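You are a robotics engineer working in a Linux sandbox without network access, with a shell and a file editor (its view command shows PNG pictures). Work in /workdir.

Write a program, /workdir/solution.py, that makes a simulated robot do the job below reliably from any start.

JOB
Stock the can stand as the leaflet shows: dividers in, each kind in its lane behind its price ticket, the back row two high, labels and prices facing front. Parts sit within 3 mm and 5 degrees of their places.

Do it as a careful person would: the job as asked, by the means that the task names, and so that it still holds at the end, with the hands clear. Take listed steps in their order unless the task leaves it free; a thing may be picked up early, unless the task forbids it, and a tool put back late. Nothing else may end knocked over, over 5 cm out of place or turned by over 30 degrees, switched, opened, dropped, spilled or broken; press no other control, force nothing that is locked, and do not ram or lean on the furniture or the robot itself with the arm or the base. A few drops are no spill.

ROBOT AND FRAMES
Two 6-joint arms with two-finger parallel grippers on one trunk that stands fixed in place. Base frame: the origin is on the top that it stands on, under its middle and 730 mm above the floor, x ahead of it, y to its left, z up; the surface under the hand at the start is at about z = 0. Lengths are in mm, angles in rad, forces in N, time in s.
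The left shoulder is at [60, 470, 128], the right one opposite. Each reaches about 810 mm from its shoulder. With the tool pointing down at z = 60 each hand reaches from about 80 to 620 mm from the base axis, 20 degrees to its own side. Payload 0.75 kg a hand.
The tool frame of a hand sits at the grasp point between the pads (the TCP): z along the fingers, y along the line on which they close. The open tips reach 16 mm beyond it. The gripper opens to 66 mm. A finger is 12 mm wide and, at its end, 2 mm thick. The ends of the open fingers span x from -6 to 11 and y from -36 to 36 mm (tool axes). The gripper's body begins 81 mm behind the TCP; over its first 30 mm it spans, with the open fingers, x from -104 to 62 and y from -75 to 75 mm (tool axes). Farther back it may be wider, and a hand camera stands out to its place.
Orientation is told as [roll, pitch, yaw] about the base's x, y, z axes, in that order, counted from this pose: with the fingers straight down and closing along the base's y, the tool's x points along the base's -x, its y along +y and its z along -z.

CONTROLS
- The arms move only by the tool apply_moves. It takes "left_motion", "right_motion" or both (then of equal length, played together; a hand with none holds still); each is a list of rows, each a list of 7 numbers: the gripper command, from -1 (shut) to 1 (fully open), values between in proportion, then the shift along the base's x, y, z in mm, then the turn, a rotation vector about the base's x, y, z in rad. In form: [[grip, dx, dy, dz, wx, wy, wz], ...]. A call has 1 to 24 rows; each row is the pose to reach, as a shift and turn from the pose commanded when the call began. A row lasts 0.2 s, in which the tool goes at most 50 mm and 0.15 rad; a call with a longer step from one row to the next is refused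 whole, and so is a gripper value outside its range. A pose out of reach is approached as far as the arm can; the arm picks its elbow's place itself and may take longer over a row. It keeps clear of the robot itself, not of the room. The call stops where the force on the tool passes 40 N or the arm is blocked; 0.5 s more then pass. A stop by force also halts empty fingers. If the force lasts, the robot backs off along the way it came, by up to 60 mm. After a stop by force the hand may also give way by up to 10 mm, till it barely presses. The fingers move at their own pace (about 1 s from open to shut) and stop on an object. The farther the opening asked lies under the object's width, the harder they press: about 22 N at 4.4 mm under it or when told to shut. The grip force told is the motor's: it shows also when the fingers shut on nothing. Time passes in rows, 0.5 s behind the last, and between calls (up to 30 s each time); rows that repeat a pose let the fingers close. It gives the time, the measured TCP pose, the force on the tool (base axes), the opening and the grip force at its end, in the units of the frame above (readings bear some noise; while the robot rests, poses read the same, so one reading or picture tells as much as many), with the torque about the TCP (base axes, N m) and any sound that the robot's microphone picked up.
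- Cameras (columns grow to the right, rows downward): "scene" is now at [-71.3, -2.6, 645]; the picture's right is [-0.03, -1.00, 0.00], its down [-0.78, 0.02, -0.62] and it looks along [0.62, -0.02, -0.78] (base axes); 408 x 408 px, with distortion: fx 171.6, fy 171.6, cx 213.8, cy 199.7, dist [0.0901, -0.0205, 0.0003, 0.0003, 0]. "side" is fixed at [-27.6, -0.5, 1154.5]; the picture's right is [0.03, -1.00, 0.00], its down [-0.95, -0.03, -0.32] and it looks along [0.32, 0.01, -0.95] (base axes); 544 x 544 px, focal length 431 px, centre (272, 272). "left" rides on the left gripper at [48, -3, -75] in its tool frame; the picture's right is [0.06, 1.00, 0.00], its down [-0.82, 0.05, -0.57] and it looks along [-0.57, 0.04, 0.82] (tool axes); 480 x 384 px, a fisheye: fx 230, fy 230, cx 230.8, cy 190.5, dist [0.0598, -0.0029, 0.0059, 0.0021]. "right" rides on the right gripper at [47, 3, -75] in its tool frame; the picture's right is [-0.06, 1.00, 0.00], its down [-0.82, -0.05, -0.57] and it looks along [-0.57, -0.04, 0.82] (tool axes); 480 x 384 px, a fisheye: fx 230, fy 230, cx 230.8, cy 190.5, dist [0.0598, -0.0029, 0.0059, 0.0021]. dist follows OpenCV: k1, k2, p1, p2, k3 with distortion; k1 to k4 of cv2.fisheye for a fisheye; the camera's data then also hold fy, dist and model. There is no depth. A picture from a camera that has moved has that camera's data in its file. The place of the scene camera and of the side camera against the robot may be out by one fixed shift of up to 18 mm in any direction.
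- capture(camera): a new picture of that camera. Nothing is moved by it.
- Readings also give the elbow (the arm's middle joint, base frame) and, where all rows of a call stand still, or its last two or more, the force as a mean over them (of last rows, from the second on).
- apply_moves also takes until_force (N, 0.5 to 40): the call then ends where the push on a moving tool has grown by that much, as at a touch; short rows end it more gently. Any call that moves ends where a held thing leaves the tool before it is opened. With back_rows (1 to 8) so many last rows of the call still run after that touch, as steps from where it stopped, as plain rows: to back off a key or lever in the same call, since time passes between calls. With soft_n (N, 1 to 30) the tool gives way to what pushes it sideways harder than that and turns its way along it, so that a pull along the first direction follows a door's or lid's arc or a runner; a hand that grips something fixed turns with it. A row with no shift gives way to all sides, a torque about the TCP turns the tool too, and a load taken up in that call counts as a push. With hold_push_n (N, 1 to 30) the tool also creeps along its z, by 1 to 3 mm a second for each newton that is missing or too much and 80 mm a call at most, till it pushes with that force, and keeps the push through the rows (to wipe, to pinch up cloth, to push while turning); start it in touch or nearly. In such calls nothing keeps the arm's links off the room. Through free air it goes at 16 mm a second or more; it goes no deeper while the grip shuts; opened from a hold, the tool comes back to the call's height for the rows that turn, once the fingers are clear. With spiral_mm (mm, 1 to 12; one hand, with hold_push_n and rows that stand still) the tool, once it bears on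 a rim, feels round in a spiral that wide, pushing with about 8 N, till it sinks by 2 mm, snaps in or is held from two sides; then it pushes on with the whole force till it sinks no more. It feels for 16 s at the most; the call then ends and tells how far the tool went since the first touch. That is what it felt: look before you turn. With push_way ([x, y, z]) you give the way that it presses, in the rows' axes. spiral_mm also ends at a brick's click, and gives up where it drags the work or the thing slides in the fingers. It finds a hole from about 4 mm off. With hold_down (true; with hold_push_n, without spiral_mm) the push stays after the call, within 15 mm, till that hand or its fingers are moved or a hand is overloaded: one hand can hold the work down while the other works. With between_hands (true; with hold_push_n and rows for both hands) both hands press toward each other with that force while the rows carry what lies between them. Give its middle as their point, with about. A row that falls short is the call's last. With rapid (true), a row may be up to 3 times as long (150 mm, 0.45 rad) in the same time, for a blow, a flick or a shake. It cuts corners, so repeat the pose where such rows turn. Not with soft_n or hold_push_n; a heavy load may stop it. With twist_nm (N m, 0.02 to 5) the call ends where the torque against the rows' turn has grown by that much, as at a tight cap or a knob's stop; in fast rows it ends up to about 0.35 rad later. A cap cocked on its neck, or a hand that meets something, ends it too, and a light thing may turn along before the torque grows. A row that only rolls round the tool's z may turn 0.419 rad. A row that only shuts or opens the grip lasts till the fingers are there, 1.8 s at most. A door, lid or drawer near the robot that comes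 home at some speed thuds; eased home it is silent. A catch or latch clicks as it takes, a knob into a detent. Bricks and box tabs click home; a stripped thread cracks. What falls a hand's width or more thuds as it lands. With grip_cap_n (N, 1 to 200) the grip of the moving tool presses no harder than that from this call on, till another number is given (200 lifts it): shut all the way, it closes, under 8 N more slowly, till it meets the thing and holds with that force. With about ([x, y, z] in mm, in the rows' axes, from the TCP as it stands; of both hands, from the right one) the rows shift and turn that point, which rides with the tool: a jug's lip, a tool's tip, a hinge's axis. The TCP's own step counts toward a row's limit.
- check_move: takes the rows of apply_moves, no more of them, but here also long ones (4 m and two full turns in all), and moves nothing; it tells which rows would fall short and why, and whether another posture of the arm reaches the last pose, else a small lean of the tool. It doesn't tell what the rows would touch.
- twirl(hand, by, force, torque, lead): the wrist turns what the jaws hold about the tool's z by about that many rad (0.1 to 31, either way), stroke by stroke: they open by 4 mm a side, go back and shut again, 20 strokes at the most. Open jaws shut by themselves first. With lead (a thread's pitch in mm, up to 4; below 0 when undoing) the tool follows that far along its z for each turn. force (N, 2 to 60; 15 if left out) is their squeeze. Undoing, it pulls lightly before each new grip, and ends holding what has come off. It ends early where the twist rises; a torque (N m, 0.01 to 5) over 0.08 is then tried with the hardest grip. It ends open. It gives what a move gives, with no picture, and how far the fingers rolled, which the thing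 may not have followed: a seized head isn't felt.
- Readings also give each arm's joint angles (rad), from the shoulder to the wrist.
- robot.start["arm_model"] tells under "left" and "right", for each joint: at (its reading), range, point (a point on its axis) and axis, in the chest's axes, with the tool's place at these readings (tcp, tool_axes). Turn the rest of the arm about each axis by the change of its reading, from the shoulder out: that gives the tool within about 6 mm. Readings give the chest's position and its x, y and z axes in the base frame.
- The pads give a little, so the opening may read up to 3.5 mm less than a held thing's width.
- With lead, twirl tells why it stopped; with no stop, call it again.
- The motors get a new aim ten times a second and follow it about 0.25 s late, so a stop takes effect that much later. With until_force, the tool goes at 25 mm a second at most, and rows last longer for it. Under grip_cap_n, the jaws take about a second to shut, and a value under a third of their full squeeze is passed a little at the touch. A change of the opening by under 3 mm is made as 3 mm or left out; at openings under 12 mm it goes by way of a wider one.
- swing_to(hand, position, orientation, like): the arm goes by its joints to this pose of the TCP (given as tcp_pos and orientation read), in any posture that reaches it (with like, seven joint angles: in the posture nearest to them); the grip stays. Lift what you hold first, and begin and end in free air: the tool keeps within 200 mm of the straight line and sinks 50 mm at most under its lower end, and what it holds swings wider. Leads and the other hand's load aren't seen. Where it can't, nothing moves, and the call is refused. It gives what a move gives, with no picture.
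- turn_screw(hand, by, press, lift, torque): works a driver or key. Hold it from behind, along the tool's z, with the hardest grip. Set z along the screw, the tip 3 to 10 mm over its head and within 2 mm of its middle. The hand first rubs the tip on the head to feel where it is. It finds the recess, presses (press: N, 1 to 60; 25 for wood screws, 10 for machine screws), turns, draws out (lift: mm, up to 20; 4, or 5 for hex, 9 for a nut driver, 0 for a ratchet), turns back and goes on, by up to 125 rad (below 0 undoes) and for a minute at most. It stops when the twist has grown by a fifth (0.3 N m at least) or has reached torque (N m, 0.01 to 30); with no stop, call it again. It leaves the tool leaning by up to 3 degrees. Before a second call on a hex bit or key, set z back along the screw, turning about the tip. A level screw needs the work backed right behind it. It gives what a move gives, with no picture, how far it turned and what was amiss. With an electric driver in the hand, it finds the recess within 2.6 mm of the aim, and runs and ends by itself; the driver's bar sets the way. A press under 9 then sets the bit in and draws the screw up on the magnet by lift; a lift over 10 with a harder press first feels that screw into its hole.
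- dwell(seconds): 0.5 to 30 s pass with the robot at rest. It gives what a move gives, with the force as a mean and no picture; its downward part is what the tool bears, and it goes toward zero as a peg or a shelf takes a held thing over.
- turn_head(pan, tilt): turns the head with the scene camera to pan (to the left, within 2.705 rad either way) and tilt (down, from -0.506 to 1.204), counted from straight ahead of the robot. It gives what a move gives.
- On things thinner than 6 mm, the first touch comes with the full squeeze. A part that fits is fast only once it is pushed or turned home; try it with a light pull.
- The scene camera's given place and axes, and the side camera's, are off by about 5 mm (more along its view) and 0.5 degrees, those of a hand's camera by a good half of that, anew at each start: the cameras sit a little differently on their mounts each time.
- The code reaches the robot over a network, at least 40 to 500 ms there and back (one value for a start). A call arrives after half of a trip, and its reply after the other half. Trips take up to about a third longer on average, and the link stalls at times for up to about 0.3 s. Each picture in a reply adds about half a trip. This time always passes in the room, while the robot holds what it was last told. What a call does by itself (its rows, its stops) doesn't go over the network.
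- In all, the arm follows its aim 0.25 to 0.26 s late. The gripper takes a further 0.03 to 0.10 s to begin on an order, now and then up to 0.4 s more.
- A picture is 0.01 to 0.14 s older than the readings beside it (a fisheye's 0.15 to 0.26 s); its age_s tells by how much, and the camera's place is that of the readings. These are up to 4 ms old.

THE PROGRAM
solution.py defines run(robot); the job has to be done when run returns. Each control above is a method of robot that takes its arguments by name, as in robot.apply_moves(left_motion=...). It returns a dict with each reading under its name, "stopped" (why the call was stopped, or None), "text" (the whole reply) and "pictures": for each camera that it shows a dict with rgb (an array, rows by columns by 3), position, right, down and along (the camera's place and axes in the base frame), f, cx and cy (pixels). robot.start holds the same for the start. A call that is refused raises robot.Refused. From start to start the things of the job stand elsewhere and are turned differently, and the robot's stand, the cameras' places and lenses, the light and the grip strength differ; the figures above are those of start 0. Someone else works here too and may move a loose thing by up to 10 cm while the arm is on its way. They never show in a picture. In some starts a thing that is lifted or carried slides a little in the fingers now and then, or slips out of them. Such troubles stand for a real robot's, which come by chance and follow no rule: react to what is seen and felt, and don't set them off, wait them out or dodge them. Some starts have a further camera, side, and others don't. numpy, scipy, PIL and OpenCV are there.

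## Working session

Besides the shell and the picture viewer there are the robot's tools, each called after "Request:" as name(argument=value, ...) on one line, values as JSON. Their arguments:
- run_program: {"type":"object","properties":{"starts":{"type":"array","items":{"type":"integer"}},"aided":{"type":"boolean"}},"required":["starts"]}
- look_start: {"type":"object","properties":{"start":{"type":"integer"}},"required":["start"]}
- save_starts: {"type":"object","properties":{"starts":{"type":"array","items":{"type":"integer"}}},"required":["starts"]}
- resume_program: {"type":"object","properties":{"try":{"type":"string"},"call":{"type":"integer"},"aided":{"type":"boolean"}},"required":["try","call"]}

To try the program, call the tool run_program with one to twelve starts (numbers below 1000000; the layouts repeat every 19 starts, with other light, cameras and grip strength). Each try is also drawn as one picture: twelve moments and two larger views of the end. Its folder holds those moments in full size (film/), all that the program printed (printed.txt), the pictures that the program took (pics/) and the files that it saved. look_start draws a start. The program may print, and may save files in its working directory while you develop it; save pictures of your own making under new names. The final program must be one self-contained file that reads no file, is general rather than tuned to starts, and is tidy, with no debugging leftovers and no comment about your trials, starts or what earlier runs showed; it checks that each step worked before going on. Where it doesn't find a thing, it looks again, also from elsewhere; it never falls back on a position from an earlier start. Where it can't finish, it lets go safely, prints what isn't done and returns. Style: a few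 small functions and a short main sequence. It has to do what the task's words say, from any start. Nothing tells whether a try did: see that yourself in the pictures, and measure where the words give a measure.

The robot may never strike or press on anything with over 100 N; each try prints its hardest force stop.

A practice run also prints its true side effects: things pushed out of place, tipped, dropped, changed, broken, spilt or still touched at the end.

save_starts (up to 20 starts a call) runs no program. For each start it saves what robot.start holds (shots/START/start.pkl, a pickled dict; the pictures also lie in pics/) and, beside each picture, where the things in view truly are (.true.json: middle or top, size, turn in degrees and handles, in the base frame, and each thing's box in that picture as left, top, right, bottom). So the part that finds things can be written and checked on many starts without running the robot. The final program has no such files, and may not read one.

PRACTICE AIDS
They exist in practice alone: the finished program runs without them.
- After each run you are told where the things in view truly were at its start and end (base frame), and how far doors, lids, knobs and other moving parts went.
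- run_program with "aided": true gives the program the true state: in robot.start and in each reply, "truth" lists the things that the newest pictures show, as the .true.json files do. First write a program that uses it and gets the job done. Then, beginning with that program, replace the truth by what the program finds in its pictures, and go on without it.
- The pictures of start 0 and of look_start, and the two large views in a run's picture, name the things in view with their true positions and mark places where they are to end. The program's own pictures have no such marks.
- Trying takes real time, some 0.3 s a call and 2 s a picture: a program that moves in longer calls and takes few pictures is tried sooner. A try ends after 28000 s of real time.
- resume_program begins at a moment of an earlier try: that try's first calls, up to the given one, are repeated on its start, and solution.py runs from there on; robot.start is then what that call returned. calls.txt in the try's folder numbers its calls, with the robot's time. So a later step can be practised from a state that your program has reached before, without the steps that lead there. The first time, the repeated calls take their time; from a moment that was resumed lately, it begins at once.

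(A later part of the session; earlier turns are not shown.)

```bash
cd /workdir && cat src/40_arm.py src/50_scene.py
```

```text
# ---------------------------------------------------------------- the arms

JOINTS = [0, 1, 3, 4, 5, 6]
FINGERTIPS = pose((3.4, 0, 15))
OPEN, SHUT, WRIST, STRETCH = 66.0, 0.0, 200.0, 601.0
MAST = np.linspace((0, 0, 0), (-50, 0, 500), 40)


class Trouble(Exception):
    """A step did not work."""


class Upset(Trouble):
    """Things are no longer as the step needs them, so that trying it again is of no use."""


class Arm:
    """One arm. Its readings are corrected by offsets that the pictures of the stand teach."""

    def __init__(self, robot, name, state, own):
        self.robot, self.name, self.state, self.own = robot, name, state, own
        model = robot.start["arm_model"][name]
        chest = frame(robot.start["chest position"], robot.start["chest axes"])
        self.q = self.zero = np.array(model["at"])[JOINTS]
        self.limits = np.array(model["range"])[JOINTS].T
        self.points = carry(chest, np.array(model["point"])[JOINTS])
        axes = np.array(model["axis"])[JOINTS] @ chest[:3, :3].T
        self.axes = axes / np.linalg.norm(axes, axis=1, keepdims=True)
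        self.tool = chest @ frame(model["tcp"], model["tool_axes"])
        self.side = 1 if name == "left" else -1
        self.slack, self.bias, self.berth = 0.1, np.eye(4), 30.0
        self.grip, self.held, self.hold, self.parked = OPEN, None, None, False
        self.mount = inv(self.read(robot.start) @ FINGERTIPS) @ View(robot.start["pictures"][name]).pose
        self.aim = self.q + self.trail(self.q)[0]

    def chain(self, q):
        """The TCP's pose in the base frame at these joint angles, and its Jacobian."""
        T, points, axes = np.eye(4), [], []
        for point, axis, turn in zip(self.points, self.axes, q - self.zero):
            points.append(carry(T, point))
            axes.append(T[:3, :3] @ axis)
            joint = pose(point, axis * turn)
            joint[:3, 3] -= joint[:3, :3] @ point
            T = T @ joint
        T = T @ self.tool
        return T, np.vstack([np.cross(axes, T[:3, 3] - points).T, np.transpose(axes)])

    def solve(self, T, q):
        """The joint angles near q that bring the TCP nearest to a pose in the base frame."""
        scale = np.array([1, 1, 1, 200, 200, 200])
        for _ in range(30):
            now, jacobian = self.chain(q)
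            miss, jacobian = gap(now, T) * scale, jacobian * scale[:, None]
            if np.abs(miss).max() < 0.02:
                break
            step = np.linalg.solve(jacobian.T @ jacobian + 25 * np.eye(6), jacobian.T @ miss)
            q = np.clip(q + step * min(1, 0.4 / np.abs(step).max()), *self.limits)
            q[2] = max(q[2], 0.22)
        return q

    def read(self, reply):
        turn = Rotation.from_euler("xyz", reply[self.name + "_orientation"]).as_rotvec()
        T = pose(reply[self.name + "_tcp_pos"], turn) @ DOWN
        self.q = self.solve(T, np.array(reply[self.name + "_joint angles"])[JOINTS])
        self.opening = round(reply[self.name + "_opening"], 1)
        return T

    def offsets(self, state):
        """The base's pose, the joints' offsets and the fingertips' pose on the TCP."""
        own = state[self.own]
        return flat(state[0], state[1], 0, state[2]), own[:6], FINGERTIPS @ pose(own[6:9], own[9:])

    def modelled(self, state):
        base, joints, tips = self.offsets(state)
        return base @ self.chain(self.q + joints)[0] @ tips

    @property
    def tips(self):
        """The fingertips' true pose."""
        return self.modelled(self.state) @ self.bias

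    @property
    def shoulder(self):
        return carry(self.offsets(self.state)[0], self.points[1])

    def wrist(self, tips):
        """The line from the shoulder to the wrist when the fingertips are at this pose."""
        return carry(tips, (0, 0, -WRIST - FINGERTIPS[2, 3])) - self.shoulder

    def off_mast(self, tips):
        """How far the gripper's body stays from the mast of the robot's head when the fingertips are at this pose."""
        return BODY.distance(carry(inv(tips) @ self.offsets(self.state)[0], MAST)).min()

    def joints_along(self, path):
        """The joint readings at which the fingertips are at each pose of a path, short of a straight elbow."""
        base, joints, tips = self.offsets(self.state)
        goals = [self.q]
        for T in path:
            wrist = self.wrist(T)
            T = moved(T, wrist * min(0.0, STRETCH / np.linalg.norm(wrist) - 1))
            goals.append(self.solve(inv(base) @ T @ inv(tips @ self.bias), goals[-1] + joints) - joints)
        return goals[1:]

    def trail(self, q):
        """How far each joint trails its aim because of the arm's weight, and because of friction."""
        _, upper, lower, twist, wrist, _ = -self.chain(q)[1][2] / 500
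        load = bool(self.held and self.held.shape is CAN)
        shoulder = 13.4 * lower + 18.7 * wrist - (31.5 + 3.1 * load) * upper - 3
        weight = 0, shoulder, -(8.6 + 4.3 * load) * lower - 4 * wrist, 12.3 * twist, 9.8 * wrist, 0
        friction = 2.7, max(6, 12 + (16.9 + 2.4 * load) * upper - 13.9 * lower), 7.7, 3.6, 4.5, 3.5
        return np.array([weight, friction]) / 1000

    def drive(self, goals, free=True):
        """Takes the joints through their goals; what they miss by corrects later moves, if the hand is 'free'."""
        q, lead, aims = self.q, self.aim - self.q - self.trail(self.q)[0], []
        for goal in goals:
            weight, friction = self.trail(goal)
            share = np.clip((np.abs(goal - q) - 0.0003) / (0.2 * friction), 0, 1)
            q, lead = goal, lead + share * (np.sign(goal - q) * friction - lead)
            aims.append(q + weight + lead)
        self.command(aims + aims[-1:] * 2 + [q + weight + lead * (0, 1, 0, 0, 0, 0)])
        if free:
            self.aim = self.aim + 0.6 * np.clip(self.q - q, -self.slack, self.slack)
            self.slack = max(0.008, 0.7 * self.slack)

    def command(self, aims, rest=1):
        """Plays joint aims as rows."""
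        poses = [self.chain(self.aim)[0]]
        for aim in aims:
            poses += between(poses[-1], self.chain(aim)[0], 48.0)
        poses += poses[-1:] * rest
        self.aim = aims[-1]
        for first in range(0, len(poses) - 1, 24):
            self.play([gap(poses[first], T) for T in poses[first + 1:first + 25]])

    def rows(self, steps):
        return {self.name + "_motion": [[self.grip / 33 - 1, *map(float, step)] for step in steps]}

    def play(self, steps):
        reply = self.robot.apply_moves(**self.rows(steps))
        self.read(reply)
        stopped, short = reply["stopped"] or "", "out of reach" in reply["text"]
        if stopped or short:
            self.aim, self.slack = self.q + self.trail(self.q)[0], 0.1
        if self.held and (self.opening < 1.0 or "left the tool" in stopped):
            self.lose()
        if short:
            self.berth += 10 * ("robot's body" in reply["text"])
            raise Upset(f"the {self.name} hand fell short of where it was sent")
        if stopped:
            raise Trouble(f"the {self.name} arm was {stopped}")

    def clear_of_body(self, q):
        """Whether the robot finds that the arm does not meet its own body at these joint angles."""
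        step = gap(self.chain(self.aim)[0], self.chain(q + self.trail(q)[0])[0])
        return "no clear posture" not in self.robot.check_move(**self.rows([step]))["text"]

    def lose(self):
        part, self.held = self.held, None
        part.missing = True
        raise Upset(f"the {part} is not in the {self.name} hand")

    def glide(self, *goals, pace=30.0, free=True):
        """Moves the fingertips through poses along straight lines, and slows down toward the last."""
        path = [self.tips]
        for goal in goals:
            path += between(path[-1], goal, pace)
        path.insert(-1, moved(path[-2], 0.7 * gap(path[-2], path[-1])))
        self.drive(self.joints_along(path[1:]), free)

    def dip(self, depth, free=True):
        """Lowers the hand a little with the shoulder alone, so that it does not slide on what it meets."""
        self.drive([self.q + (0, -depth / self.chain(self.q)[1][2, 1], 0, 0, 0, 0)], free)

    def fine_step(self, point, shift, turn=0.0, depth=0.0):
        """The joint step that shifts and turns a frame of the hand with the wrist, and lowers it with the shoulder."""
        base, joints, _ = self.offsets(self.state)
        tcp, jacobian = self.chain(self.q + joints)
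        flow, axes = jacobian[:3].T @ base[:3, :3].T, jacobian[3:].T @ base[:3, :3].T
        flow = flow + np.cross(axes, (self.tips @ point - base @ tcp)[:3, 3])
        level, shoulder = np.vstack([flow[:, :2].T, axes[:, 2]]), -depth / flow[1, 2]
        return np.array([0, shoulder, 0, *np.linalg.solve(level[:, 3:], [*shift, turn] - shoulder * level[:, 1])])

    def nudge(self, shift, turn, point):
        self.drive([self.q + self.fine_step(point, shift, turn)])

    def feel(self, shift, sway, depth):
        """Shifts and lowers the part in the hand, and meanwhile takes it slowly along a swaying path."""
        shares = np.minimum(1, np.arange(1, len(sway) + 1) / 9)
        steps = [self.fine_step(self.hold, share * shift + aside, depth=share * depth) for share, aside in zip(shares, sway)]
        self.drive([self.q + step for step in steps], free=False)

    def settle(self, goal, within, point=np.eye(4), height=3.5):
        """Corrects until the frame 'point' of the hand is about that near (mm) to the goal, sideways and in height."""
        far = 0
        for _ in range(7):
            miss = gap(self.tips @ point, goal)
            far += np.linalg.norm(miss[:3]) > 7
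            if far > 3:
                raise Trouble(f"the {self.name} hand does not get to where it is sent")
            if np.hypot(*miss[:2]) > 4.5 or abs(miss[2]) > 10 or np.hypot(*miss[3:5]) > 1.8 * DEG:
                self.glide(goal @ inv(point), pace=12.0)
            elif abs(miss[2]) > height:
                self.dip(-0.8 * miss[2])
            elif np.hypot(*miss[:2]) > within or abs(miss[5]) > within * DEG:
                self.nudge(0.85 * miss[:2], miss[5], point)
            else:
                return

    def set_grip(self, opening):
        if opening != self.grip:
            self.grip = opening
            self.command([self.aim], rest=2 + int(abs(opening - self.opening) / 13))

# ---------------------------------------------------------------- what is known of the scene

class Scene:
    """The robot, its calibration against the stand, and the parts as last seen."""

    def __init__(self, robot):
        self.robot, self.parts, self.holders, self.whites, self.setbacks = robot, [], [], {}, 0
        self.state = np.zeros(27)
        one_arm = [0.5 * DEG] * 3 + [3 * DEG, 2 * DEG, 3 * DEG] + [1.2] * 3 + [0.3 * DEG] * 3
        self.spread = np.diag(np.array([14, 14, 1.5 * DEG] + one_arm * 2) ** 2)
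        self.left = Arm(robot, "left", self.state, slice(3, 15))
        self.right = Arm(robot, "right", self.state, slice(15, 27))
        self.arms = self.left, self.right

    def capture(self, camera):
        view = View(self.robot.capture(camera=camera)["pictures"][camera], self.whites.get(camera, 1.0))
        view.around = [(STAND, STAND, np.eye(4), 0.5)]
        view.around += [(part, part.shape, part.pose, 1.0) for part in self.resting()]
        for arm in self.arms:
            if arm.held and arm.name != camera:
                view.around += [(arm, finger_shape(arm.opening), arm.tips, 2.0), (arm, BODY, arm.tips, 0.0)]
                view.around.append((arm.held, arm.held.shape, arm.tips @ arm.hold, 2.0))
        return view

    def other(self, arm):
        return self.right if arm is self.left else self.left

    def resting(self):
        return [part for part in self.parts if not part.missing and part not in (self.left.held, self.right.held)]

    def clearance(self, points, but=None):
        """How far these points stay from the table and from all that stands on it."""
        least = points[:, 2].min()
        things = [(STAND, np.eye(4)), (BOUNDS, np.eye(4))] + self.holders
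        for shape, T in things + [(part.shape, part.pose) for part in self.resting() if part is not but]:
            near = ((points - carry(T, shape.middle)) ** 2).sum(1) < (shape.radius + 20) ** 2
            if near.any():
                least = min(least, shape.distance(carry(inv(T), points[near])).min())
        return least

    def look(self, arm, draws=0):
        """A picture from a hand; what it shows of the stand corrects the arm's calibration."""
        view = self.capture(arm.name)
        view.pose = arm.modelled(self.state) @ arm.mount
        view.in_hand = [(arm, finger_shape(arm.opening), inv(arm.mount), 1.5)]
        if arm.held:
            view.in_hand.append((arm.held, arm.held.shape, inv(arm.mount) @ arm.hold, 2.0))
        self.calibrate(arm, view, draws)
        arm.bias = inv(arm.modelled(self.state)) @ view.pose @ inv(arm.mount)
        return view

    def calibrate(self, arm, view, draws):
        """One step of a Kalman filter: the stand's pose in the picture against the expected one."""
        back, steps = inv(arm.modelled(self.state)), 0.01 * np.sqrt(np.diag(self.spread))
        slope = np.stack([-six(arm.modelled(self.state + step) @ back) / step.sum() for step in np.diag(steps)], 1)
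        spread = slope @ self.spread @ slope.T + doubt(0.7, 0.2, view.pose)
        view.fit = fit = locate(view, STAND, np.eye(4), spread, STAND, draws)
        view.sure = fit.amount > 40 and fit.support > 0.42 and oddness(np.eye(4), fit.pose, spread) < 60
        if view.sure:
            gain = self.spread @ slope.T
            self.state += gain @ np.linalg.solve(spread, six(fit.pose))
            self.spread -= gain @ np.linalg.solve(spread + np.linalg.inv(fit.firmness + 1e-6 * np.eye(6)), gain.T)
            view.pose = inv(fit.pose) @ view.pose


def find_stand(scene):
    """Finds the stand in the head camera's picture, and so the robot's place in the stand's frame."""
    for pan, tilt in (0, 0.95), (0.3, 0.8), (-0.3, 0.8):
        scene.robot.turn_head(pan=pan, tilt=tilt)
        view = scene.capture("scene")
        grid = np.array([(x, y, 0, 0, 0, 0) for x in range(-120, 121, 5) for y in range(-120, 121, 5)], float)
        starts = []
        for y, yaw in itertools.product((-120, 120), np.arange(-24, 25, 4) * DEG):
            scores = edge_scores(view, STAND, flat(320, y, 0, yaw), grid, STAND, 1.0)
            starts.append((scores.max(), flat(320, y, 0, yaw) @ pose(grid[scores.argmax(), :3])))
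        starts = [T for _, T in sorted(starts, key=lambda start: -start[0])[:6]]
        fits = [locate(view, STAND, T, doubt(8, (0.6, 0.6, 4)), STAND) for T in starts]
        fit = max(fits, key=lambda fit: fit.support)
        if fit.support > 0.4:
            base = inv(flat(*fit.pose[:2, 3], 0, yaw_of(fit.pose)))
            scene.state[:3] = *base[:2, 3], yaw_of(base)
            scene.head = inv(fit.pose)
            return
    raise Trouble("the stand was not found")


def colour_cast(views):
    """The strengths of red, green and blue in which the pictures show the grey stand."""
    points = np.mgrid[25:160:12, -120:121:12, 45:46].reshape(3, -1).T
    shown = [sample(view.rgb, view.pixels(np.eye(4), points[view.shows(np.eye(4), points, STAND)])[None])[0] for view in views]
    grey = np.median(np.concatenate(shown), 0)
    return grey / grey.mean()


def calibrate_arm(scene, arm):
    """Learns the camera's mount from the fingers, and its colour cast and the joints' offsets from the stand."""
    sure, side = [], arm.side
    for x, y, z, heading, tilt in (0, 130, 190, 35, 5), (10, 150, 170, 85, 10), (-10, 70, 160, 5, 20), (-40, 150, 230, 50, 0):
        travel(scene, arm, hand_pose((x, side * y, z), -side * heading * DEG, tilt * DEG))
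        if not sure:
            view = scene.capture(arm.name)
            view.pose, view.around = arm.mount, []
            fit = locate(view, finger_shape(arm.opening), np.eye(4), doubt(3.5, 0.3, arm.mount), draws=1500)
            if fit.support < 0.6:
                continue
            arm.mount = inv(fit.pose) @ arm.mount
        view = scene.look(arm, draws=6000)
        sure += [view] * int(view.sure)
        if len(sure) == 3:
            scene.whites[arm.name] = colour_cast(sure)
            return
    raise Trouble(f"the {arm.name} hand's camera did not make out the stand")
```

```bash
cd /workdir && cat src/60_planning.py
```

```text
# ---------------------------------------------------------------- planning

class Handling:
    """How a kind of part is held, looked at and carried."""

    def __init__(self, grasps, width, opening, cruise, peek=None):
        self.grasps, self.width, self.opening, self.cruise, self.peek = grasps, width, opening, cruise, peek


def from_above(spot, headings, tilts):
    """Grasps of a standing part, each with its cost."""
    return [(hand_pose(spot, heading * DEG, tilt * DEG), tilt / 25 + max(0, abs(heading) - 60) / 60)
            for heading in headings for tilt in tilts]


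def along_one_side():
    """Grasps of a fallen can, each with its cost; the tilt counts from its top end."""
    return [(hand_pose(CAN.middle + (0, 0, off), 0, tilt * DEG) @ flat(0, 0, 6.5, flip), (off / 11) ** 2)
            for tilt in (10, 25, 35, 42, 50, 58, 75, 90, 110, 122, 135) for off in (-20, -10, 0, 10, 20) for flip in (0, np.pi)
            if off * np.cos(tilt * DEG) > -4]


HANDLING = {
    DIVIDER: Handling(from_above((9, 0, 64), [0], (20, 30, 40, 50)), width=6, opening=18, cruise=70, peek=(60, 45, 55)),
    TICKET: Handling(from_above((0, 0, 20), (-90, 90), (0, 10, 20)), width=3, opening=20, cruise=65, peek=(15, 40, 45)),
    CAN: Handling(from_above((0, 0, 63), range(-165, 181, 15), (0, 10, 20, 28, 35)), 53, 62, 112, peek=(60, 0, 47)),
}
FALLEN_CAN = Handling(along_one_side(), width=53, opening=63, cruise=100)
RAIL_ENDS = (0, -75, -100), (0, 75, -100)


def handling_of(part):
    return FALLEN_CAN if toppled(part.pose) else HANDLING[part.shape]


def in_stand(T):
    return -5 < T[0, 3] < WALL_BACK and abs(T[1, 3]) < OUTER


def stacked(T):
    return T[2, 3] > BACK_FLOOR + CAN_HEIGHT / 2


def wrist_angles(wrist, tips):
    """How far the wrist bends and the hand rolls at a pose, given the line from the shoulder to the wrist."""
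    out = np.hypot(*wrist[:2])
    slope = np.arctan2(wrist[2], out) - np.arccos(np.linalg.norm(wrist) / (STRETCH + 5))
    forearm = np.append(np.cos(slope) * wrist[:2] / out, np.sin(slope))
    x, y, z = forearm @ tips[:3, :3]
    return np.arccos(z), abs(np.arctan2(y, -x))


def strain(arm, tips):
    """How awkward a pose is for the arm; infinite where it cannot take it."""
    if tips[2, 2] > -0.45 or abs(tips[2, 1]) > 0.6:
        return np.inf
    wrist = arm.wrist(tips)
    stretch, out = np.linalg.norm(wrist), np.hypot(*wrist[:2])
    roll = abs(wrap(heading_of(tips) - np.arctan2(wrist[1], wrist[0])))
    from_base = np.linalg.norm((carry(tips, RAIL_ENDS) - arm.shoulder)[:, :2], axis=1).min()
    if stretch > STRETCH - 2 or out < 105 or from_base < 85 or roll > 145 * DEG:
        return np.inf
    bend, twist = wrist_angles(wrist, tips)
    spare = arm.off_mast(tips) - arm.berth
    if not 0.25 < bend < 2.1 or twist > 2.9 or spare < 0:
        return np.inf
    cramp = max(0, 160 - out) / 30 + max(0, 125 - from_base) / 8 + max(0, 20 - spare) / 4
    cramp += max(0, lean_of(tips) / DEG - 50) / 4 + max(0, 0.45 - bend, bend - 1.95) * 10 + 4 * abs(tips[2, 1])
    return (max(0, stretch - 530) / 35) ** 2 + (max(0, stretch - 570) / 8) ** 2 + cramp + roll ** 2 / 6


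def grasp_costs(scene, arm, part, T):
    """The cost of each grasp of a part that rests at T; on a stack a tilted hand sees more of the lower can."""
    handling, costs = handling_of(part), []
    for grasp, _ in handling.grasps:
        tips = T @ grasp
        cost = max(strain(arm, tips), strain(arm, raised(tips, max(25, handling.cruise - T[2, 3]))))
        if cost < np.inf:
            room = scene.clearance(carry(tips, hand_points(handling.opening)), part)
            cost += np.inf if room < 1.5 else max(0, 10 - room) ** 2 / 12
        costs.append(cost + stacked(T) * max(0, 28 - lean_of(grasp) / DEG) / 10)
    return np.array(costs)


def vacant(scene, part, places, room):
    """The places whose middle is that far from the middles of the other parts, on the table or in the stand alike."""
    others = [other.pose @ pose(other.shape.middle) for other in scene.parts if other is not part]
    return [T for T in places if all(apart(P, T @ pose(part.shape.middle)) > room + 22 * (int(toppled(P)) + toppled(T))
                                     for P in others if in_stand(P) == in_stand(T))]


def table_places(scene, part, yaws, rest=np.eye(4)):
    """Free places for a can in front of the stand."""
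    return vacant(scene, part, [flat(-75, y, 0, yaw * DEG) @ rest for y in (0, 80, -80) for yaw in yaws], 75)


def stopovers(scene, part):
    """Free places where a part can be put down for a new grip or for the other hand."""
    if toppled(part.pose):
        return table_places(scene, part, range(0, 360, 30), ON_ITS_SIDE)
    if part.shape is CAN:
        return table_places(scene, part, range(-90, 91, 30))
    return vacant(scene, part, [place for shape, _, place in layout() if shape is part.shape], 20)


def spins(part):
    """The poses that a part may be taken to have: a fallen can may be gripped from any side."""
    return [part.pose @ flat(0, 0, 0, turn) for turn in (TURNS[::10] if toppled(part.pose) else [0])]


def plan(scene, parts, goals):
    """The first leg of the easiest way, if any, to bring one of the parts to one of the goals: part, arm, grasp, target."""
    grasps, own = zip(*handling_of(parts[0]).grasps)
    taking = [(own + grasp_costs(scene, arm, part, T), part, T, arm) for part in parts for T in spins(part) for arm in scene.arms]
    giving = [(grasp_costs(scene, arm, parts[0], goal), arm, goal) for arm in scene.arms for goal in goals]
    direct = min([np.min(costs + take[0]) for costs, arm, _ in giving for take in taking if take[3] is arm], default=0)
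    if giving and (direct > 7 or toppled(parts[0].pose)):
        last_legs = giving[:]
        for stop in stopovers(scene, parts[0]):
            there = {arm: grasp_costs(scene, arm, parts[0], stop) for arm in scene.arms}
            onward = 3 + min((own + there[arm] + costs).min() for costs, arm, _ in last_legs)
            giving += [(costs + onward, arm, stop) for arm, costs in there.items()]
    return easiest(scene, [(take[0] + costs, *take[1:], goal) for take in taking for costs, arm, goal in giving if take[3] is arm], grasps)


def easiest(scene, legs, grasps):
    """The cheapest leg and grasp, varied after setbacks; the steep poses for a fallen can are put to the robot first."""
    whim = np.random.default_rng(scene.setbacks).uniform(0, 1.5 * max(0, scene.setbacks - 1), len(grasps))
    costs = np.array([leg[0] + whim for leg in legs])
    while costs.min(initial=np.inf) < np.inf:
        row, column = np.unravel_index(costs.argmin(), costs.shape)
        (_, part, start, arm, target), grasp = legs[row], grasps[column]
        if toppled(start) and not reaches(arm, start @ grasp):
            costs[[leg[3] is arm and leg[2] is start for leg in legs], column] = np.inf
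        elif toppled(start) and not reaches(arm, target @ grasp):
            costs[[leg[3] is arm and leg[4] is target for leg in legs], column] = np.inf
        else:
            part.pose = start
            return part, arm, grasp, target
    return None


def reaches(arm, tips):
    """Whether the arm keeps clear of the robot at a pose, with some room to spare toward its shoulder."""
    inward = -arm.wrist(tips) * (1, 1, 0)
    tips = moved(tips, 8 * inward / np.linalg.norm(inward))
    return arm.clear_of_body(arm.joints_along(unwound(arm, arm.tips, tips))[-1])


def passable(scene, arm, corners, stretch):
    """Whether the hand and its load keep clear on a way, the more so the farther from its ends."""
    points = hand_points(OPEN if arm.grip == OPEN else arm.opening)
    if arm.held:
        points = np.concatenate([points, carry(arm.hold, arm.held.shape.shell)])
    berth = min(arm.berth, arm.off_mast(corners[0]), arm.off_mast(corners[-1])) - 5
    for T in [T for A, B in itertools.pairwise(corners) for T in between(A, B, 15.0)]:
        out = min(apart(T, corners[0]), apart(T, corners[-1]))
        low = carry(raised(T, -min(10, 0.3 * out)), points)
        if np.linalg.norm(arm.wrist(T)) > stretch or low[:, 2].min() < min(45, out) or arm.off_mast(T) < berth:
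            return False
        if scene.clearance(low) < min(12, 2 + 0.15 * out):
            return False
    return True


def unwound(arm, A, B):
    """The corners from A on to B: a wide turn of the hand goes the way round that the wrist allows."""
    steep = lean_of(A) > 38 * DEG
    if abs(heading_of(B) - heading_of(A)) < (45 if steep else 90) * DEG:
        return [B]
    middle = (A + B)[:3, 3] / 2
    ahead = np.arctan2(*(middle - arm.shoulder)[1::-1])
    heading = ahead + (wrap(heading_of(A) - ahead) + wrap(heading_of(B) - ahead)) / 2
    return [hand_pose(middle, heading, 0 if steep else lean_of(A)), B]


def ways(arm, start, goal):
    """Ways between two poses, the lowest first: straight across, out and in by the stand's front, or wide of the mast."""
    for height in min(start[2, 3], goal[2, 3]) + np.arange(0, 260, 12):
        first, last = (raised(T, max(0, height - T[2, 3])) for T in (start, goal))
        yield [first] + unwound(arm, first, last)
        for shift in lambda T: in_stand(T) * min(0, 25 - T[0, 3]), lambda T: max(0, -T[0, 3]):
            out, back = (moved(T, (shift(T), 0, 0)) for T in (first, last))
            if apart(first, out) + apart(last, back) > 40 and apart(first, last) > 100:
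                yield [first, out] + unwound(arm, out, back) + [last]


def route(scene, arm, goal):
    """Moves the hand to a pose by the lowest way that is clear, and without stretching the arm if it can."""
    arm.parked, start = False, arm.tips
    needed = max(np.linalg.norm(arm.wrist(T)) for T in (start, goal))
    for stretch in max(needed + 3, STRETCH - 15), STRETCH + 8:
        for corners in ways(arm, start, goal):
            if passable(scene, arm, corners, stretch):
                corners = [T for T, before in zip(corners + [goal], [start] + corners) if not np.allclose(T, before)]
                return arm.glide(*corners or [goal])
    raise Trouble(f"the {arm.name} hand has no clear way")


def park(scene, arm):
    """Takes a hand up and back to its own side."""
    if not arm.parked:
        x, y, _ = arm.shoulder
        route(scene, arm, hand_pose((x + 190, y - arm.side * 110, 260), -arm.side * 20 * DEG, 0))
        arm.parked = True


def travel(scene, arm, goal):
    park(scene, scene.other(arm))
    route(scene, arm, goal)
```

```bash
cd /workdir && cat src/70_skills.py src/80_job.py
```

```text
# ---------------------------------------------------------------- looking at parts

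LOOKOUTS = (170, 120), (80, 120), (50, 220), (130, 220), (220, 220), (310, 230), (370, 390), (280, 400), (190, 400), (110, 390)


def survey(scene, height):
    """Looks over the table with both hands and notes all parts but those that are known to be in the stand."""
    views = []
    for arm in scene.arms:
        arm.set_grip(OPEN)
        for ahead, y in LOOKOUTS:
            travel(scene, arm, hand_pose((arm.shoulder[0] + ahead, arm.side * y, height), 0, 0))
            views.append(scene.look(arm))
    hints = [(part.shape, part.colour, part.pose) for part in scene.parts] + layout()
    scene.parts = [part for part in scene.resting() if in_stand(part.pose) and not toppled(part.pose) and not gone(views, part)]
    for view in views:
        view.around = [thing for thing in view.around if thing[0] is STAND or thing[0] in scene.parts]
    wanted = collections.Counter((shape, colour) for shape, colour, _ in layout())
    wanted.subtract((part.shape, part.colour) for part in scene.parts)
    for part in find_parts(views, wanted, hints):
        scene.parts.append(part)
        if part.shape is CAN:
            part.pose = oriented(views, part)
    scene.holders = scene.holders or find_holders(scene.parts)
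    if len(scene.parts) < len(layout()) and scene.setbacks < 3:
        raise Trouble("not all parts were found")


def gone(views, part):
    """Whether a can has been knocked out of its place, as far as the pictures show that."""
    near = clearest(views, part.shape, part.pose, 5, part)
    hits, count = sum(tint_counts(view, part.shape, part.colour, part.pose, part) for view in near)
    return part.shape is CAN and count > 60 and hits < 0.35 * count


def leeway(part, shift):
    """How a resting part may lie off its noted pose; a slot of the stand leaves it only its own plane."""
    if toppled(part.pose):
        return doubt((shift, shift, 1.5), (1.5, 1.5, 3), pose(part.shape.middle, six(inv(part.pose))[3:]))
    if part.shape is CAN and stacked(part.pose):
        return doubt((min(shift, 2.0), min(shift, 2.0), 1.2), (2, 2, 0.05), pose((0, 0, 30)))
    if part.shape is CAN:
        return doubt((shift, shift, 0.3 if in_stand(part.pose) else 1.0), (0.1, 0.1, 0.05))
    if in_stand(part.pose):
        return doubt((0.4, 0.8, 3), (5, 0.7, 0.4)) if part.shape is TICKET else doubt((0.8, 0.4, 3), (0.4, 1.5, 0.2))
    turn = min(shift, 6.0)
    return doubt((shift, shift, 0.6), (1.2, 0.6, turn) if part.shape is DIVIDER else (0.8, 1.5, turn))


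def sight(scene, view, part, shift):
    """Corrects a resting part's pose from a picture, or finds that the part is missing."""
    fit = relocate(view, part.shape, part.pose, leeway(part, shift), leeway(part, 9.0), part)
    hits, count = tint_counts(view, part.shape, part.colour, fit.pose, part)
    if fit.amount < 10 or fit.support < (0.36 if hits + 3 > 0.4 * count else 0.58):
        part.missing = True
        raise Trouble(f"the {part} is not where it was")
    part.pose = fit.pose


def glimpse(view, part, shift):
    """Corrects the pose of a part that is mostly hidden, if enough of it shows."""
    fit = locate(view, part.shape, part.pose, leeway(part, shift), part)
    if fit.amount > 12 and fit.support > 0.55:
        part.pose = fit.pose


def inspect(scene, arm, part, grasp):
    """Looks at a part from just before its grasp, and notes where it is and which way it faces."""
    back, aside, up = HANDLING[part.shape].peek
    tips = part.pose @ grasp
    level = flat(*tips[:3, 3], heading_of(tips))
    point = carry(level, (-back, aside * np.sign(carry(inv(level), arm.shoulder)[1]), up))
    upright = hand_pose(point, heading_of(tips), 12 * DEG)
    if part.shape is TICKET:
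        heading = yaw_of(part.pose) + np.sign(carry(inv(part.pose), arm.shoulder)[1]) * -40 * DEG
        upright = hand_pose(carry(flat(*tips[:3, 3], heading), (-35, 0, 55)), heading, 15 * DEG)
    arm.set_grip(OPEN)
    travel(scene, arm, upright if part.shape is not CAN and strain(arm, upright) < 5 else moved(tips, point - tips[:3, 3]))
    view = scene.look(arm)
    sight(scene, view, part, 4.0)
    if part.shape is CAN:
        part.pose = part.pose @ flat(0, 0, 0, label_turn([view], part, part.pose))


def squared(shape, hold):
    """A part's pose in the hand, made to lie evenly between the pads."""
    across = hold[1, :3] * (1, 1, 0) if shape is CAN else hold[1, :3].round()
    hold = pose(turn=np.cross(hold[:3, :3] @ across, (0, 1, 0))) @ hold
    hold[1, 3] = 0
    return hold


def check_hold(scene, arm):
    """Looks at the part in the hand and notes how it sits in the fingers."""
    part = arm.held
    view = scene.look(arm)
    if abs(arm.opening - HANDLING[part.shape].width + 1) > (5 if part.shape is CAN else 1.9):
        arm.lose()
    arm.hold = squared(part.shape, arm.hold)
    fit_hold(view, arm, *((0.2, 0.37) if part.shape is DIVIDER else (1.8, 0.48)))
    return view


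def fit_hold(view, arm, slide, good):
    """Notes where a picture shows the held part, which can slide and turn only along the pads."""
    aside, roll = (0.8, 0.3) if arm.held.shape is CAN else (0.2, 0.1)
    near, wide = (doubt((far, aside, far), (roll, min(1.5 * far, 8), roll), inv(arm.hold)) for far in (slide, 9.0))
    fit = relocate(view, arm.held.shape.lifted, arm.tips @ arm.hold, near, wide, arm.held, good)
    if fit.support > 0.35:
        arm.hold = inv(arm.tips) @ fit.pose


def watch(scene, arm):
    """Has the other hand see how the part sits lengthwise, which the holding hand's own camera cannot."""
    helper = scene.other(arm)
    if helper.parked:
        helper.set_grip(OPEN)
        route(scene, helper, hand_pose((50, arm.tips[1, 3] + helper.side * 205, 160), -helper.side * 80 * DEG, 25 * DEG))
    fit_hold(scene.look(helper), arm, 3.0, 0.6)


# ---------------------------------------------------------------- taking and putting

DIVIDER_APPROACH = -7, 0, 112
DAB_AIM = 0.1, 0.2, 0


def take(scene, arm, part, grasp):
    """Grips a part and lifts it out of whatever it stands in."""
    upright, above = not toppled(part.pose), top_of(part) - (part.pose @ grasp)[2, 3] + 12
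    travel(scene, arm, drawn_up(part.pose @ grasp, above))
    sight(scene, scene.look(arm), part, 1.5 if upright else 5.0)
    tips = part.pose @ grasp
    if upright:
        tips[:3, :3] = (flat(0, 0, 0, yaw_of(part.pose)) @ grasp)[:3, :3]
    arm.set_grip(handling_of(part).opening)
    arm.settle(drawn_up(tips, above), 2.0)
    arm.glide(tips, pace=12.0)
    arm.settle(tips, 1.2)
    arm.set_grip(SHUT)
    arm.held, arm.hold = part, inv(arm.tips) @ part.pose
    arm.glide(raised(arm.tips, clear_height(scene, part, part.pose, 25) + 8), pace=12.0)
    view = check_hold(scene, arm)
    if part.shape is CAN and upright:
        turn = label_turn([view], part, arm.tips @ arm.hold)
        arm.hold = arm.hold @ flat(0, 0, 0, turn)
        if abs(turn) > 10 * DEG:
            raise Trouble(f"the {part} sits in the hand the wrong way round")


def top_of(part):
    return carry(part.pose, part.shape.shell)[:, 2].max()


def clear_height(scene, part, T, least=0):
    """How far above T a part is clear of the things around it."""
    return next(h for h in range(least, 400, 3) if scene.clearance(carry(raised(T, h), part.shape.shell), part) > 5.5)


def line_up(scene, arm, goal, within):
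    """Brings the part in the hand to just above a pose, by sight."""
    arm.glide(raised(goal, 7) @ inv(arm.hold), pace=12.0)
    check_hold(scene, arm)
    arm.settle(raised(goal, 6.5), within, arm.hold)


def height_over(arm, T):
    return (arm.tips @ arm.hold - T)[2, 3]


def press(arm, *goals):
    """Moves the part in the hand through poses, as far as it goes."""
    arm.glide(*[goal @ inv(arm.hold) for goal in goals], pace=6.0, free=False)


def to_and_fro(way, reaches):
    return [np.outer(np.interp(range(1, 23), (0, 6, 17, 22), (0, reach, -reach, 0)), way) for reach in reaches]


def work_down(arm, goal, sways, depth=4.0):
    """Shifts the part in the hand over a pose and sways it down to that height; tells whether it got there."""
    shift = (goal - arm.tips @ arm.hold)[:2, 3]
    for sway in sways:
        arm.feel(shift, sway * (1 if sway[0] @ shift >= 0 else -1), depth)
        shift = np.zeros(2)
        if height_over(arm, goal) < 0:
            return True
    return False


def enter_slot(scene, arm, rim, across):
    """Lowers the part onto the mouth of its slot and feels to both sides; tells whether it sank in."""
    line_up(scene, arm, rim, 1.0)
    arm.dip(max(2.5, height_over(arm, rim) - 1.5))
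    return work_down(arm, raised(rim, -3.2), to_and_fro(across, (1.5, 1.5, 2.2, 3.0, 3.5)))


def seat_ticket(scene, arm, target):
    """Enters the slot with the nearer corner first, and works the ticket down along the slot's nearer end."""
    near = np.sign(arm.shoulder[1])
    corner = pose((0, 25 * near, 0))
    tipped = target @ corner @ pose(turn=(-7 * DEG * near, 0, 0)) @ inv(corner)
    if enter_slot(scene, arm, moved(tipped, (0, -3 * near, LIP_TOP - target[2, 3])), (1, 0)):
        work_down(arm, moved(target, (0, 2 * near, 6)), to_and_fro((0, 1), (1.0, 1.0, 1.5, 2.0, 2.5)))
    return height_over(arm, target) < 7


def seat_divider(scene, arm, target):
    """Enters the gap in the middle rail clear of the back wall, slides to that wall, and goes down along it."""
    watch(scene, arm)
    arm.settle(moved(target, DIVIDER_APPROACH), 2.0, arm.hold)
    if enter_slot(scene, arm, moved(target, (-7, 0, RAIL_TOP - target[2, 3])), (0, 1)):
        for x, z in (-6, 38), (2, 33), (1, -4):
            press(arm, moved(target, (x, 0, z)))
    return height_over(arm, target) < 7


def set_down(scene, arm, target):
    """Stands the part on a level floor."""
    over = raised(target, clear_height(scene, arm.held, target))
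    arm.glide(over @ inv(arm.hold), pace=12.0)
    arm.settle(over, 1.5, arm.hold)
    line_up(scene, arm, target, 0.9)
    for _ in range(2):
        if height_over(arm, target) > 1.2:
            arm.dip(height_over(arm, target) + 2, free=False)
    return height_over(arm, target) < 3


def nest(scene, arm, target):
    """Dabs the can onto the one below until its foot drops into that one's rim, a closer fit than the arm can aim for."""
    lower = min(scene.resting(), key=lambda part: np.linalg.norm((part.pose - raised(target, -CAN_HEIGHT))[:3, 3]))
    for dab in range(12):
        arm.glide(flat(*lower.pose[:2, 3], target[2, 3] + CAN_FOOT + 8) @ inv(arm.hold), pace=12.0)
        glimpse(check_hold(scene, arm), lower, 1.0)
        if apart(lower.pose, target) > 2.2:
            lower.placed = False
            raise Upset(f"the lower {lower} has shifted")
        rim = flat(*lower.pose[:2, 3], target[2, 3] + CAN_FOOT)
        search = np.clip(0.2 * dab - 0.2, 0, 1.1) * np.array([np.cos(2.4 * dab), np.sin(2.4 * dab), 0])
        arm.settle(moved(rim, carry(flat(0, 0, 7.5, heading_of(arm.tips)), search + DAB_AIM)), 0.7, arm.hold, height=5.0)
        arm.dip(height_over(arm, rim) + 5, free=False)
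        if height_over(arm, rim) < -0.8:
            check_hold(scene, arm)
            if height_over(arm, rim) < -1.5:
                return True
        arm.dip(-12, free=False)
        arm.glide(raised(rim, 24) @ inv(arm.hold), pace=12.0)
    return False


def put(scene, arm, target):
    """Carries the part in the hand to a target, sets it down or into its slot, and lets go."""
    part = arm.held
    seat = nest if stacked(target) else {TICKET: seat_ticket, DIVIDER: seat_divider}.get(part.shape, set_down)
    seat = seat if in_stand(target) else set_down
    over = moved(target, DIVIDER_APPROACH) if seat is seat_divider else raised(target, clear_height(scene, part, target) + 16)
    for _ in range(5):
        try:
            route(scene, arm, over @ inv(arm.hold))
            check_hold(scene, arm)
            if seat(scene, arm, target):
                return let_go(arm, target)
        except Upset:
            raise
        except Trouble as trouble:
            if not arm.held:
                raise
            print(trouble)
        lift_clear(scene, arm)
    raise Trouble(f"the {part} does not go into its place")


def lift_clear(scene, arm):
    arm.glide(raised(arm.tips, clear_height(scene, arm.held, arm.tips @ arm.hold, 15)), pace=12.0)


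def let_go(arm, target):
    """Opens the fingers and draws them up and off the part."""
    part, arm.held = arm.held, None
    opening, loose = handling_of(part).opening, part.shape is CAN or not in_stand(target)
    part.pose = moved(target, loose * gap(target, arm.tips @ arm.hold) * (1, 1, 0, 0, 0, 1))
    arm.set_grip(opening)
    arm.glide(drawn_up(arm.tips, top_of(part) + 14 - arm.tips[2, 3]), pace=12.0)


def rescue(scene, part):
    """Stands a stray can on the table, if need be by first laying it down there; tells whether it could be got at."""
    for _ in range(3):
        leg = plan(scene, [part], table_places(scene, part, range(0, 360, 30)))
        if not leg:
            return False
        _, arm, grasp, target = leg
        take(scene, arm, part, grasp)
        put(scene, arm, target)
        if not toppled(target):
            return True
    raise Trouble(f"the {part} still lies on its side")


# ---------------------------------------------------------------- the job

def layout():
    """Shape, colour and place of each part, step by step as on the leaflet; inner lanes come before outer ones."""
    lanes = ("yellow", PITCH / 2), ("red", -PITCH / 2), ("green", -1.5 * PITCH), ("blue", 1.5 * PITCH)
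    front, back = (LIP_BACK + RAIL_FRONT) / 2, (RAIL_BACK + WALL_FRONT) / 2
    places = [(DIVIDER, "white", flat((LIP_BACK + WALL_FRONT) / 2, y, 8)) for y in (-PITCH, 0, PITCH)]
    places += [(TICKET, colour, flat(TICKET_SLOT, y, 13.3)) for colour, y in sorted(lanes, key=lambda lane: -lane[1])]
    for x, z in (back, BACK_FLOOR), (front, FRONT_FLOOR), (back, BACK_FLOOR + CAN_HEIGHT - CAN_FOOT):
        places += [(CAN, colour, flat(x, y, z)) for colour, y in lanes]
    return places


def is_at(T, place, within):
    """Whether a part at T sits in a place; a can that is nested on another one is centred by that."""
    miss = gap(T, place)
    return apart(T, place) < within + 3 * stacked(place) and miss[2] > -within - 0.5 and np.linalg.norm(miss[3:]) < 1.6 * within * DEG


def occupants(scene, place):
    return [part for part in scene.resting() if np.linalg.norm((part.pose - place)[:3, 3]) < 20]


def open_places(scene):
    return [entry for entry in layout() if not any(part.placed for part in occupants(scene, entry[2]))]


def current_step(scene):
    """The open places of the first step that is not done; the places of a step lie at one height."""
    places = open_places(scene)
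    return [entry for entry in places if entry[2][2, 3] == places[0][2][2, 3]]


def strays(scene):
    """The cans that lie or lean, or that stand in the stand where they are not wanted; the highest first."""
    wanted = [part for _, colour, place in current_step(scene) for part in occupants(scene, place) if part.colour == colour]
    cans = [part for part in scene.resting() if part.shape is CAN and not part.placed]
    return sorted([can for can in cans if toppled(can.pose) or in_stand(can.pose) and can not in wanted], key=top_of)[::-1]


def next_place(scene):
    """The next place of the current step for which parts stand ready, and those parts."""
    for shape, colour, place in current_step(scene):
        parts = [part for part in occupants(scene, place) or scene.resting()
                 if (part.shape, part.colour, part.placed, toppled(part.pose)) == (shape, colour, False, False)]
        if parts:
            return place, parts
    raise Trouble(f"no {colour} {shape.name} is within reach")


def fill(scene, place, parts):
    """Brings one of the parts to a place, by way of a stopover where that is needed, and sees that it sits there."""
    for _ in range(6):
        leg = plan(scene, parts, [place])
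        if not leg:
            raise Trouble(f"no hand can bring a {parts[0]} to its place")
        part, arm, grasp, target = leg
        known = part.pose
        inspect(scene, arm, part, grasp)
        if not is_at(part.pose, place, 2.0) and abs(wrap(yaw_of(part.pose) - yaw_of(known))) < 8 * DEG:
            take(scene, arm, part, grasp)
            put(scene, arm, target)
            inspect(scene, arm, part, grasp)
            parts = [part]
        part.placed = is_at(part.pose, place, 2.0)
        if part.placed:
            return
    raise Trouble(f"the {part} is not in its place")


def review(scene):
    """Looks at the full stand from its front; a front or top can that seems out of place has to be seen to again."""
    views = []
    for arm, y in itertools.product(scene.arms, (130, 40)):
        arm.set_grip(OPEN)
        travel(scene, arm, hand_pose((-60, arm.side * y, 200), -arm.side * 25 * DEG, 25 * DEG))
        views.append(scene.look(arm))
    for _, colour, place in layout()[-8:]:
        for part in occupants(scene, place):
            score, T = judge(views, CAN, colour, part.pose, part)
            part.placed = score > 0.35 and is_at(T @ flat(0, 0, 0, label_turn(views, part, T)), place, 2.8)


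def withdraw(scene):
    """Frees both hands after a mishap, standing what they still hold on the table, and takes them up."""
    for arm in scene.arms:
        if arm.held:
            lift_clear(scene, arm)
            spots = [flat(-100, arm.side * y, 0, yaw_of(arm.tips @ arm.hold)) for y in (80, 0, 160, -80)]
            put(scene, arm, arm.held.pose if toppled(arm.held.pose) else (vacant(scene, arm.held, spots, 85) or spots)[0])
        elif not arm.parked:
            arm.set_grip(max(arm.grip, min(OPEN, arm.opening + 10)))
            arm.glide(raised(arm.tips, np.clip(170 - arm.tips[2, 3], 10, 70)), pace=12.0)


def stock(scene):
    """Fills the places in their order; after each mishap it looks over the table anew, from another height."""
    mishaps, known = collections.Counter(), bool(scene.parts)
    while left := len(open_places(scene)):
        scene.setbacks = mishaps[left]
        try:
            if not known:
                withdraw(scene)
                survey(scene, (200, 170, 220, 150)[scene.setbacks % 4])
                known = True
            elif any(rescue(scene, part) for part in strays(scene)):
                known = False
            else:
                fill(scene, *next_place(scene))
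        except Trouble as trouble:
            if scene.setbacks > 5:
                raise
            print(trouble)
            mishaps[left], known = mishaps[left] + 1, False


def finish(scene):
    """Takes both hands clear of the work and tells what is not done."""
    try:
        if open_places(scene):
            withdraw(scene)
        for arm in scene.arms:
            park(scene, arm)
    except Trouble as trouble:
        print(trouble)
    for shape, colour, place in open_places(scene):
        print(f"Not done: the {colour} {shape.name} at {place[:3, 3].round()} mm in the stand")


def run(robot):
    scene = Scene(robot)
    try:
        find_stand(scene)
        for arm in scene.arms:
            calibrate_arm(scene, arm)
        stock(scene)
        review(scene)
        stock(scene)
    except (Trouble, robot.Refused) as trouble:
        print(trouble)
    finish(scene)
```

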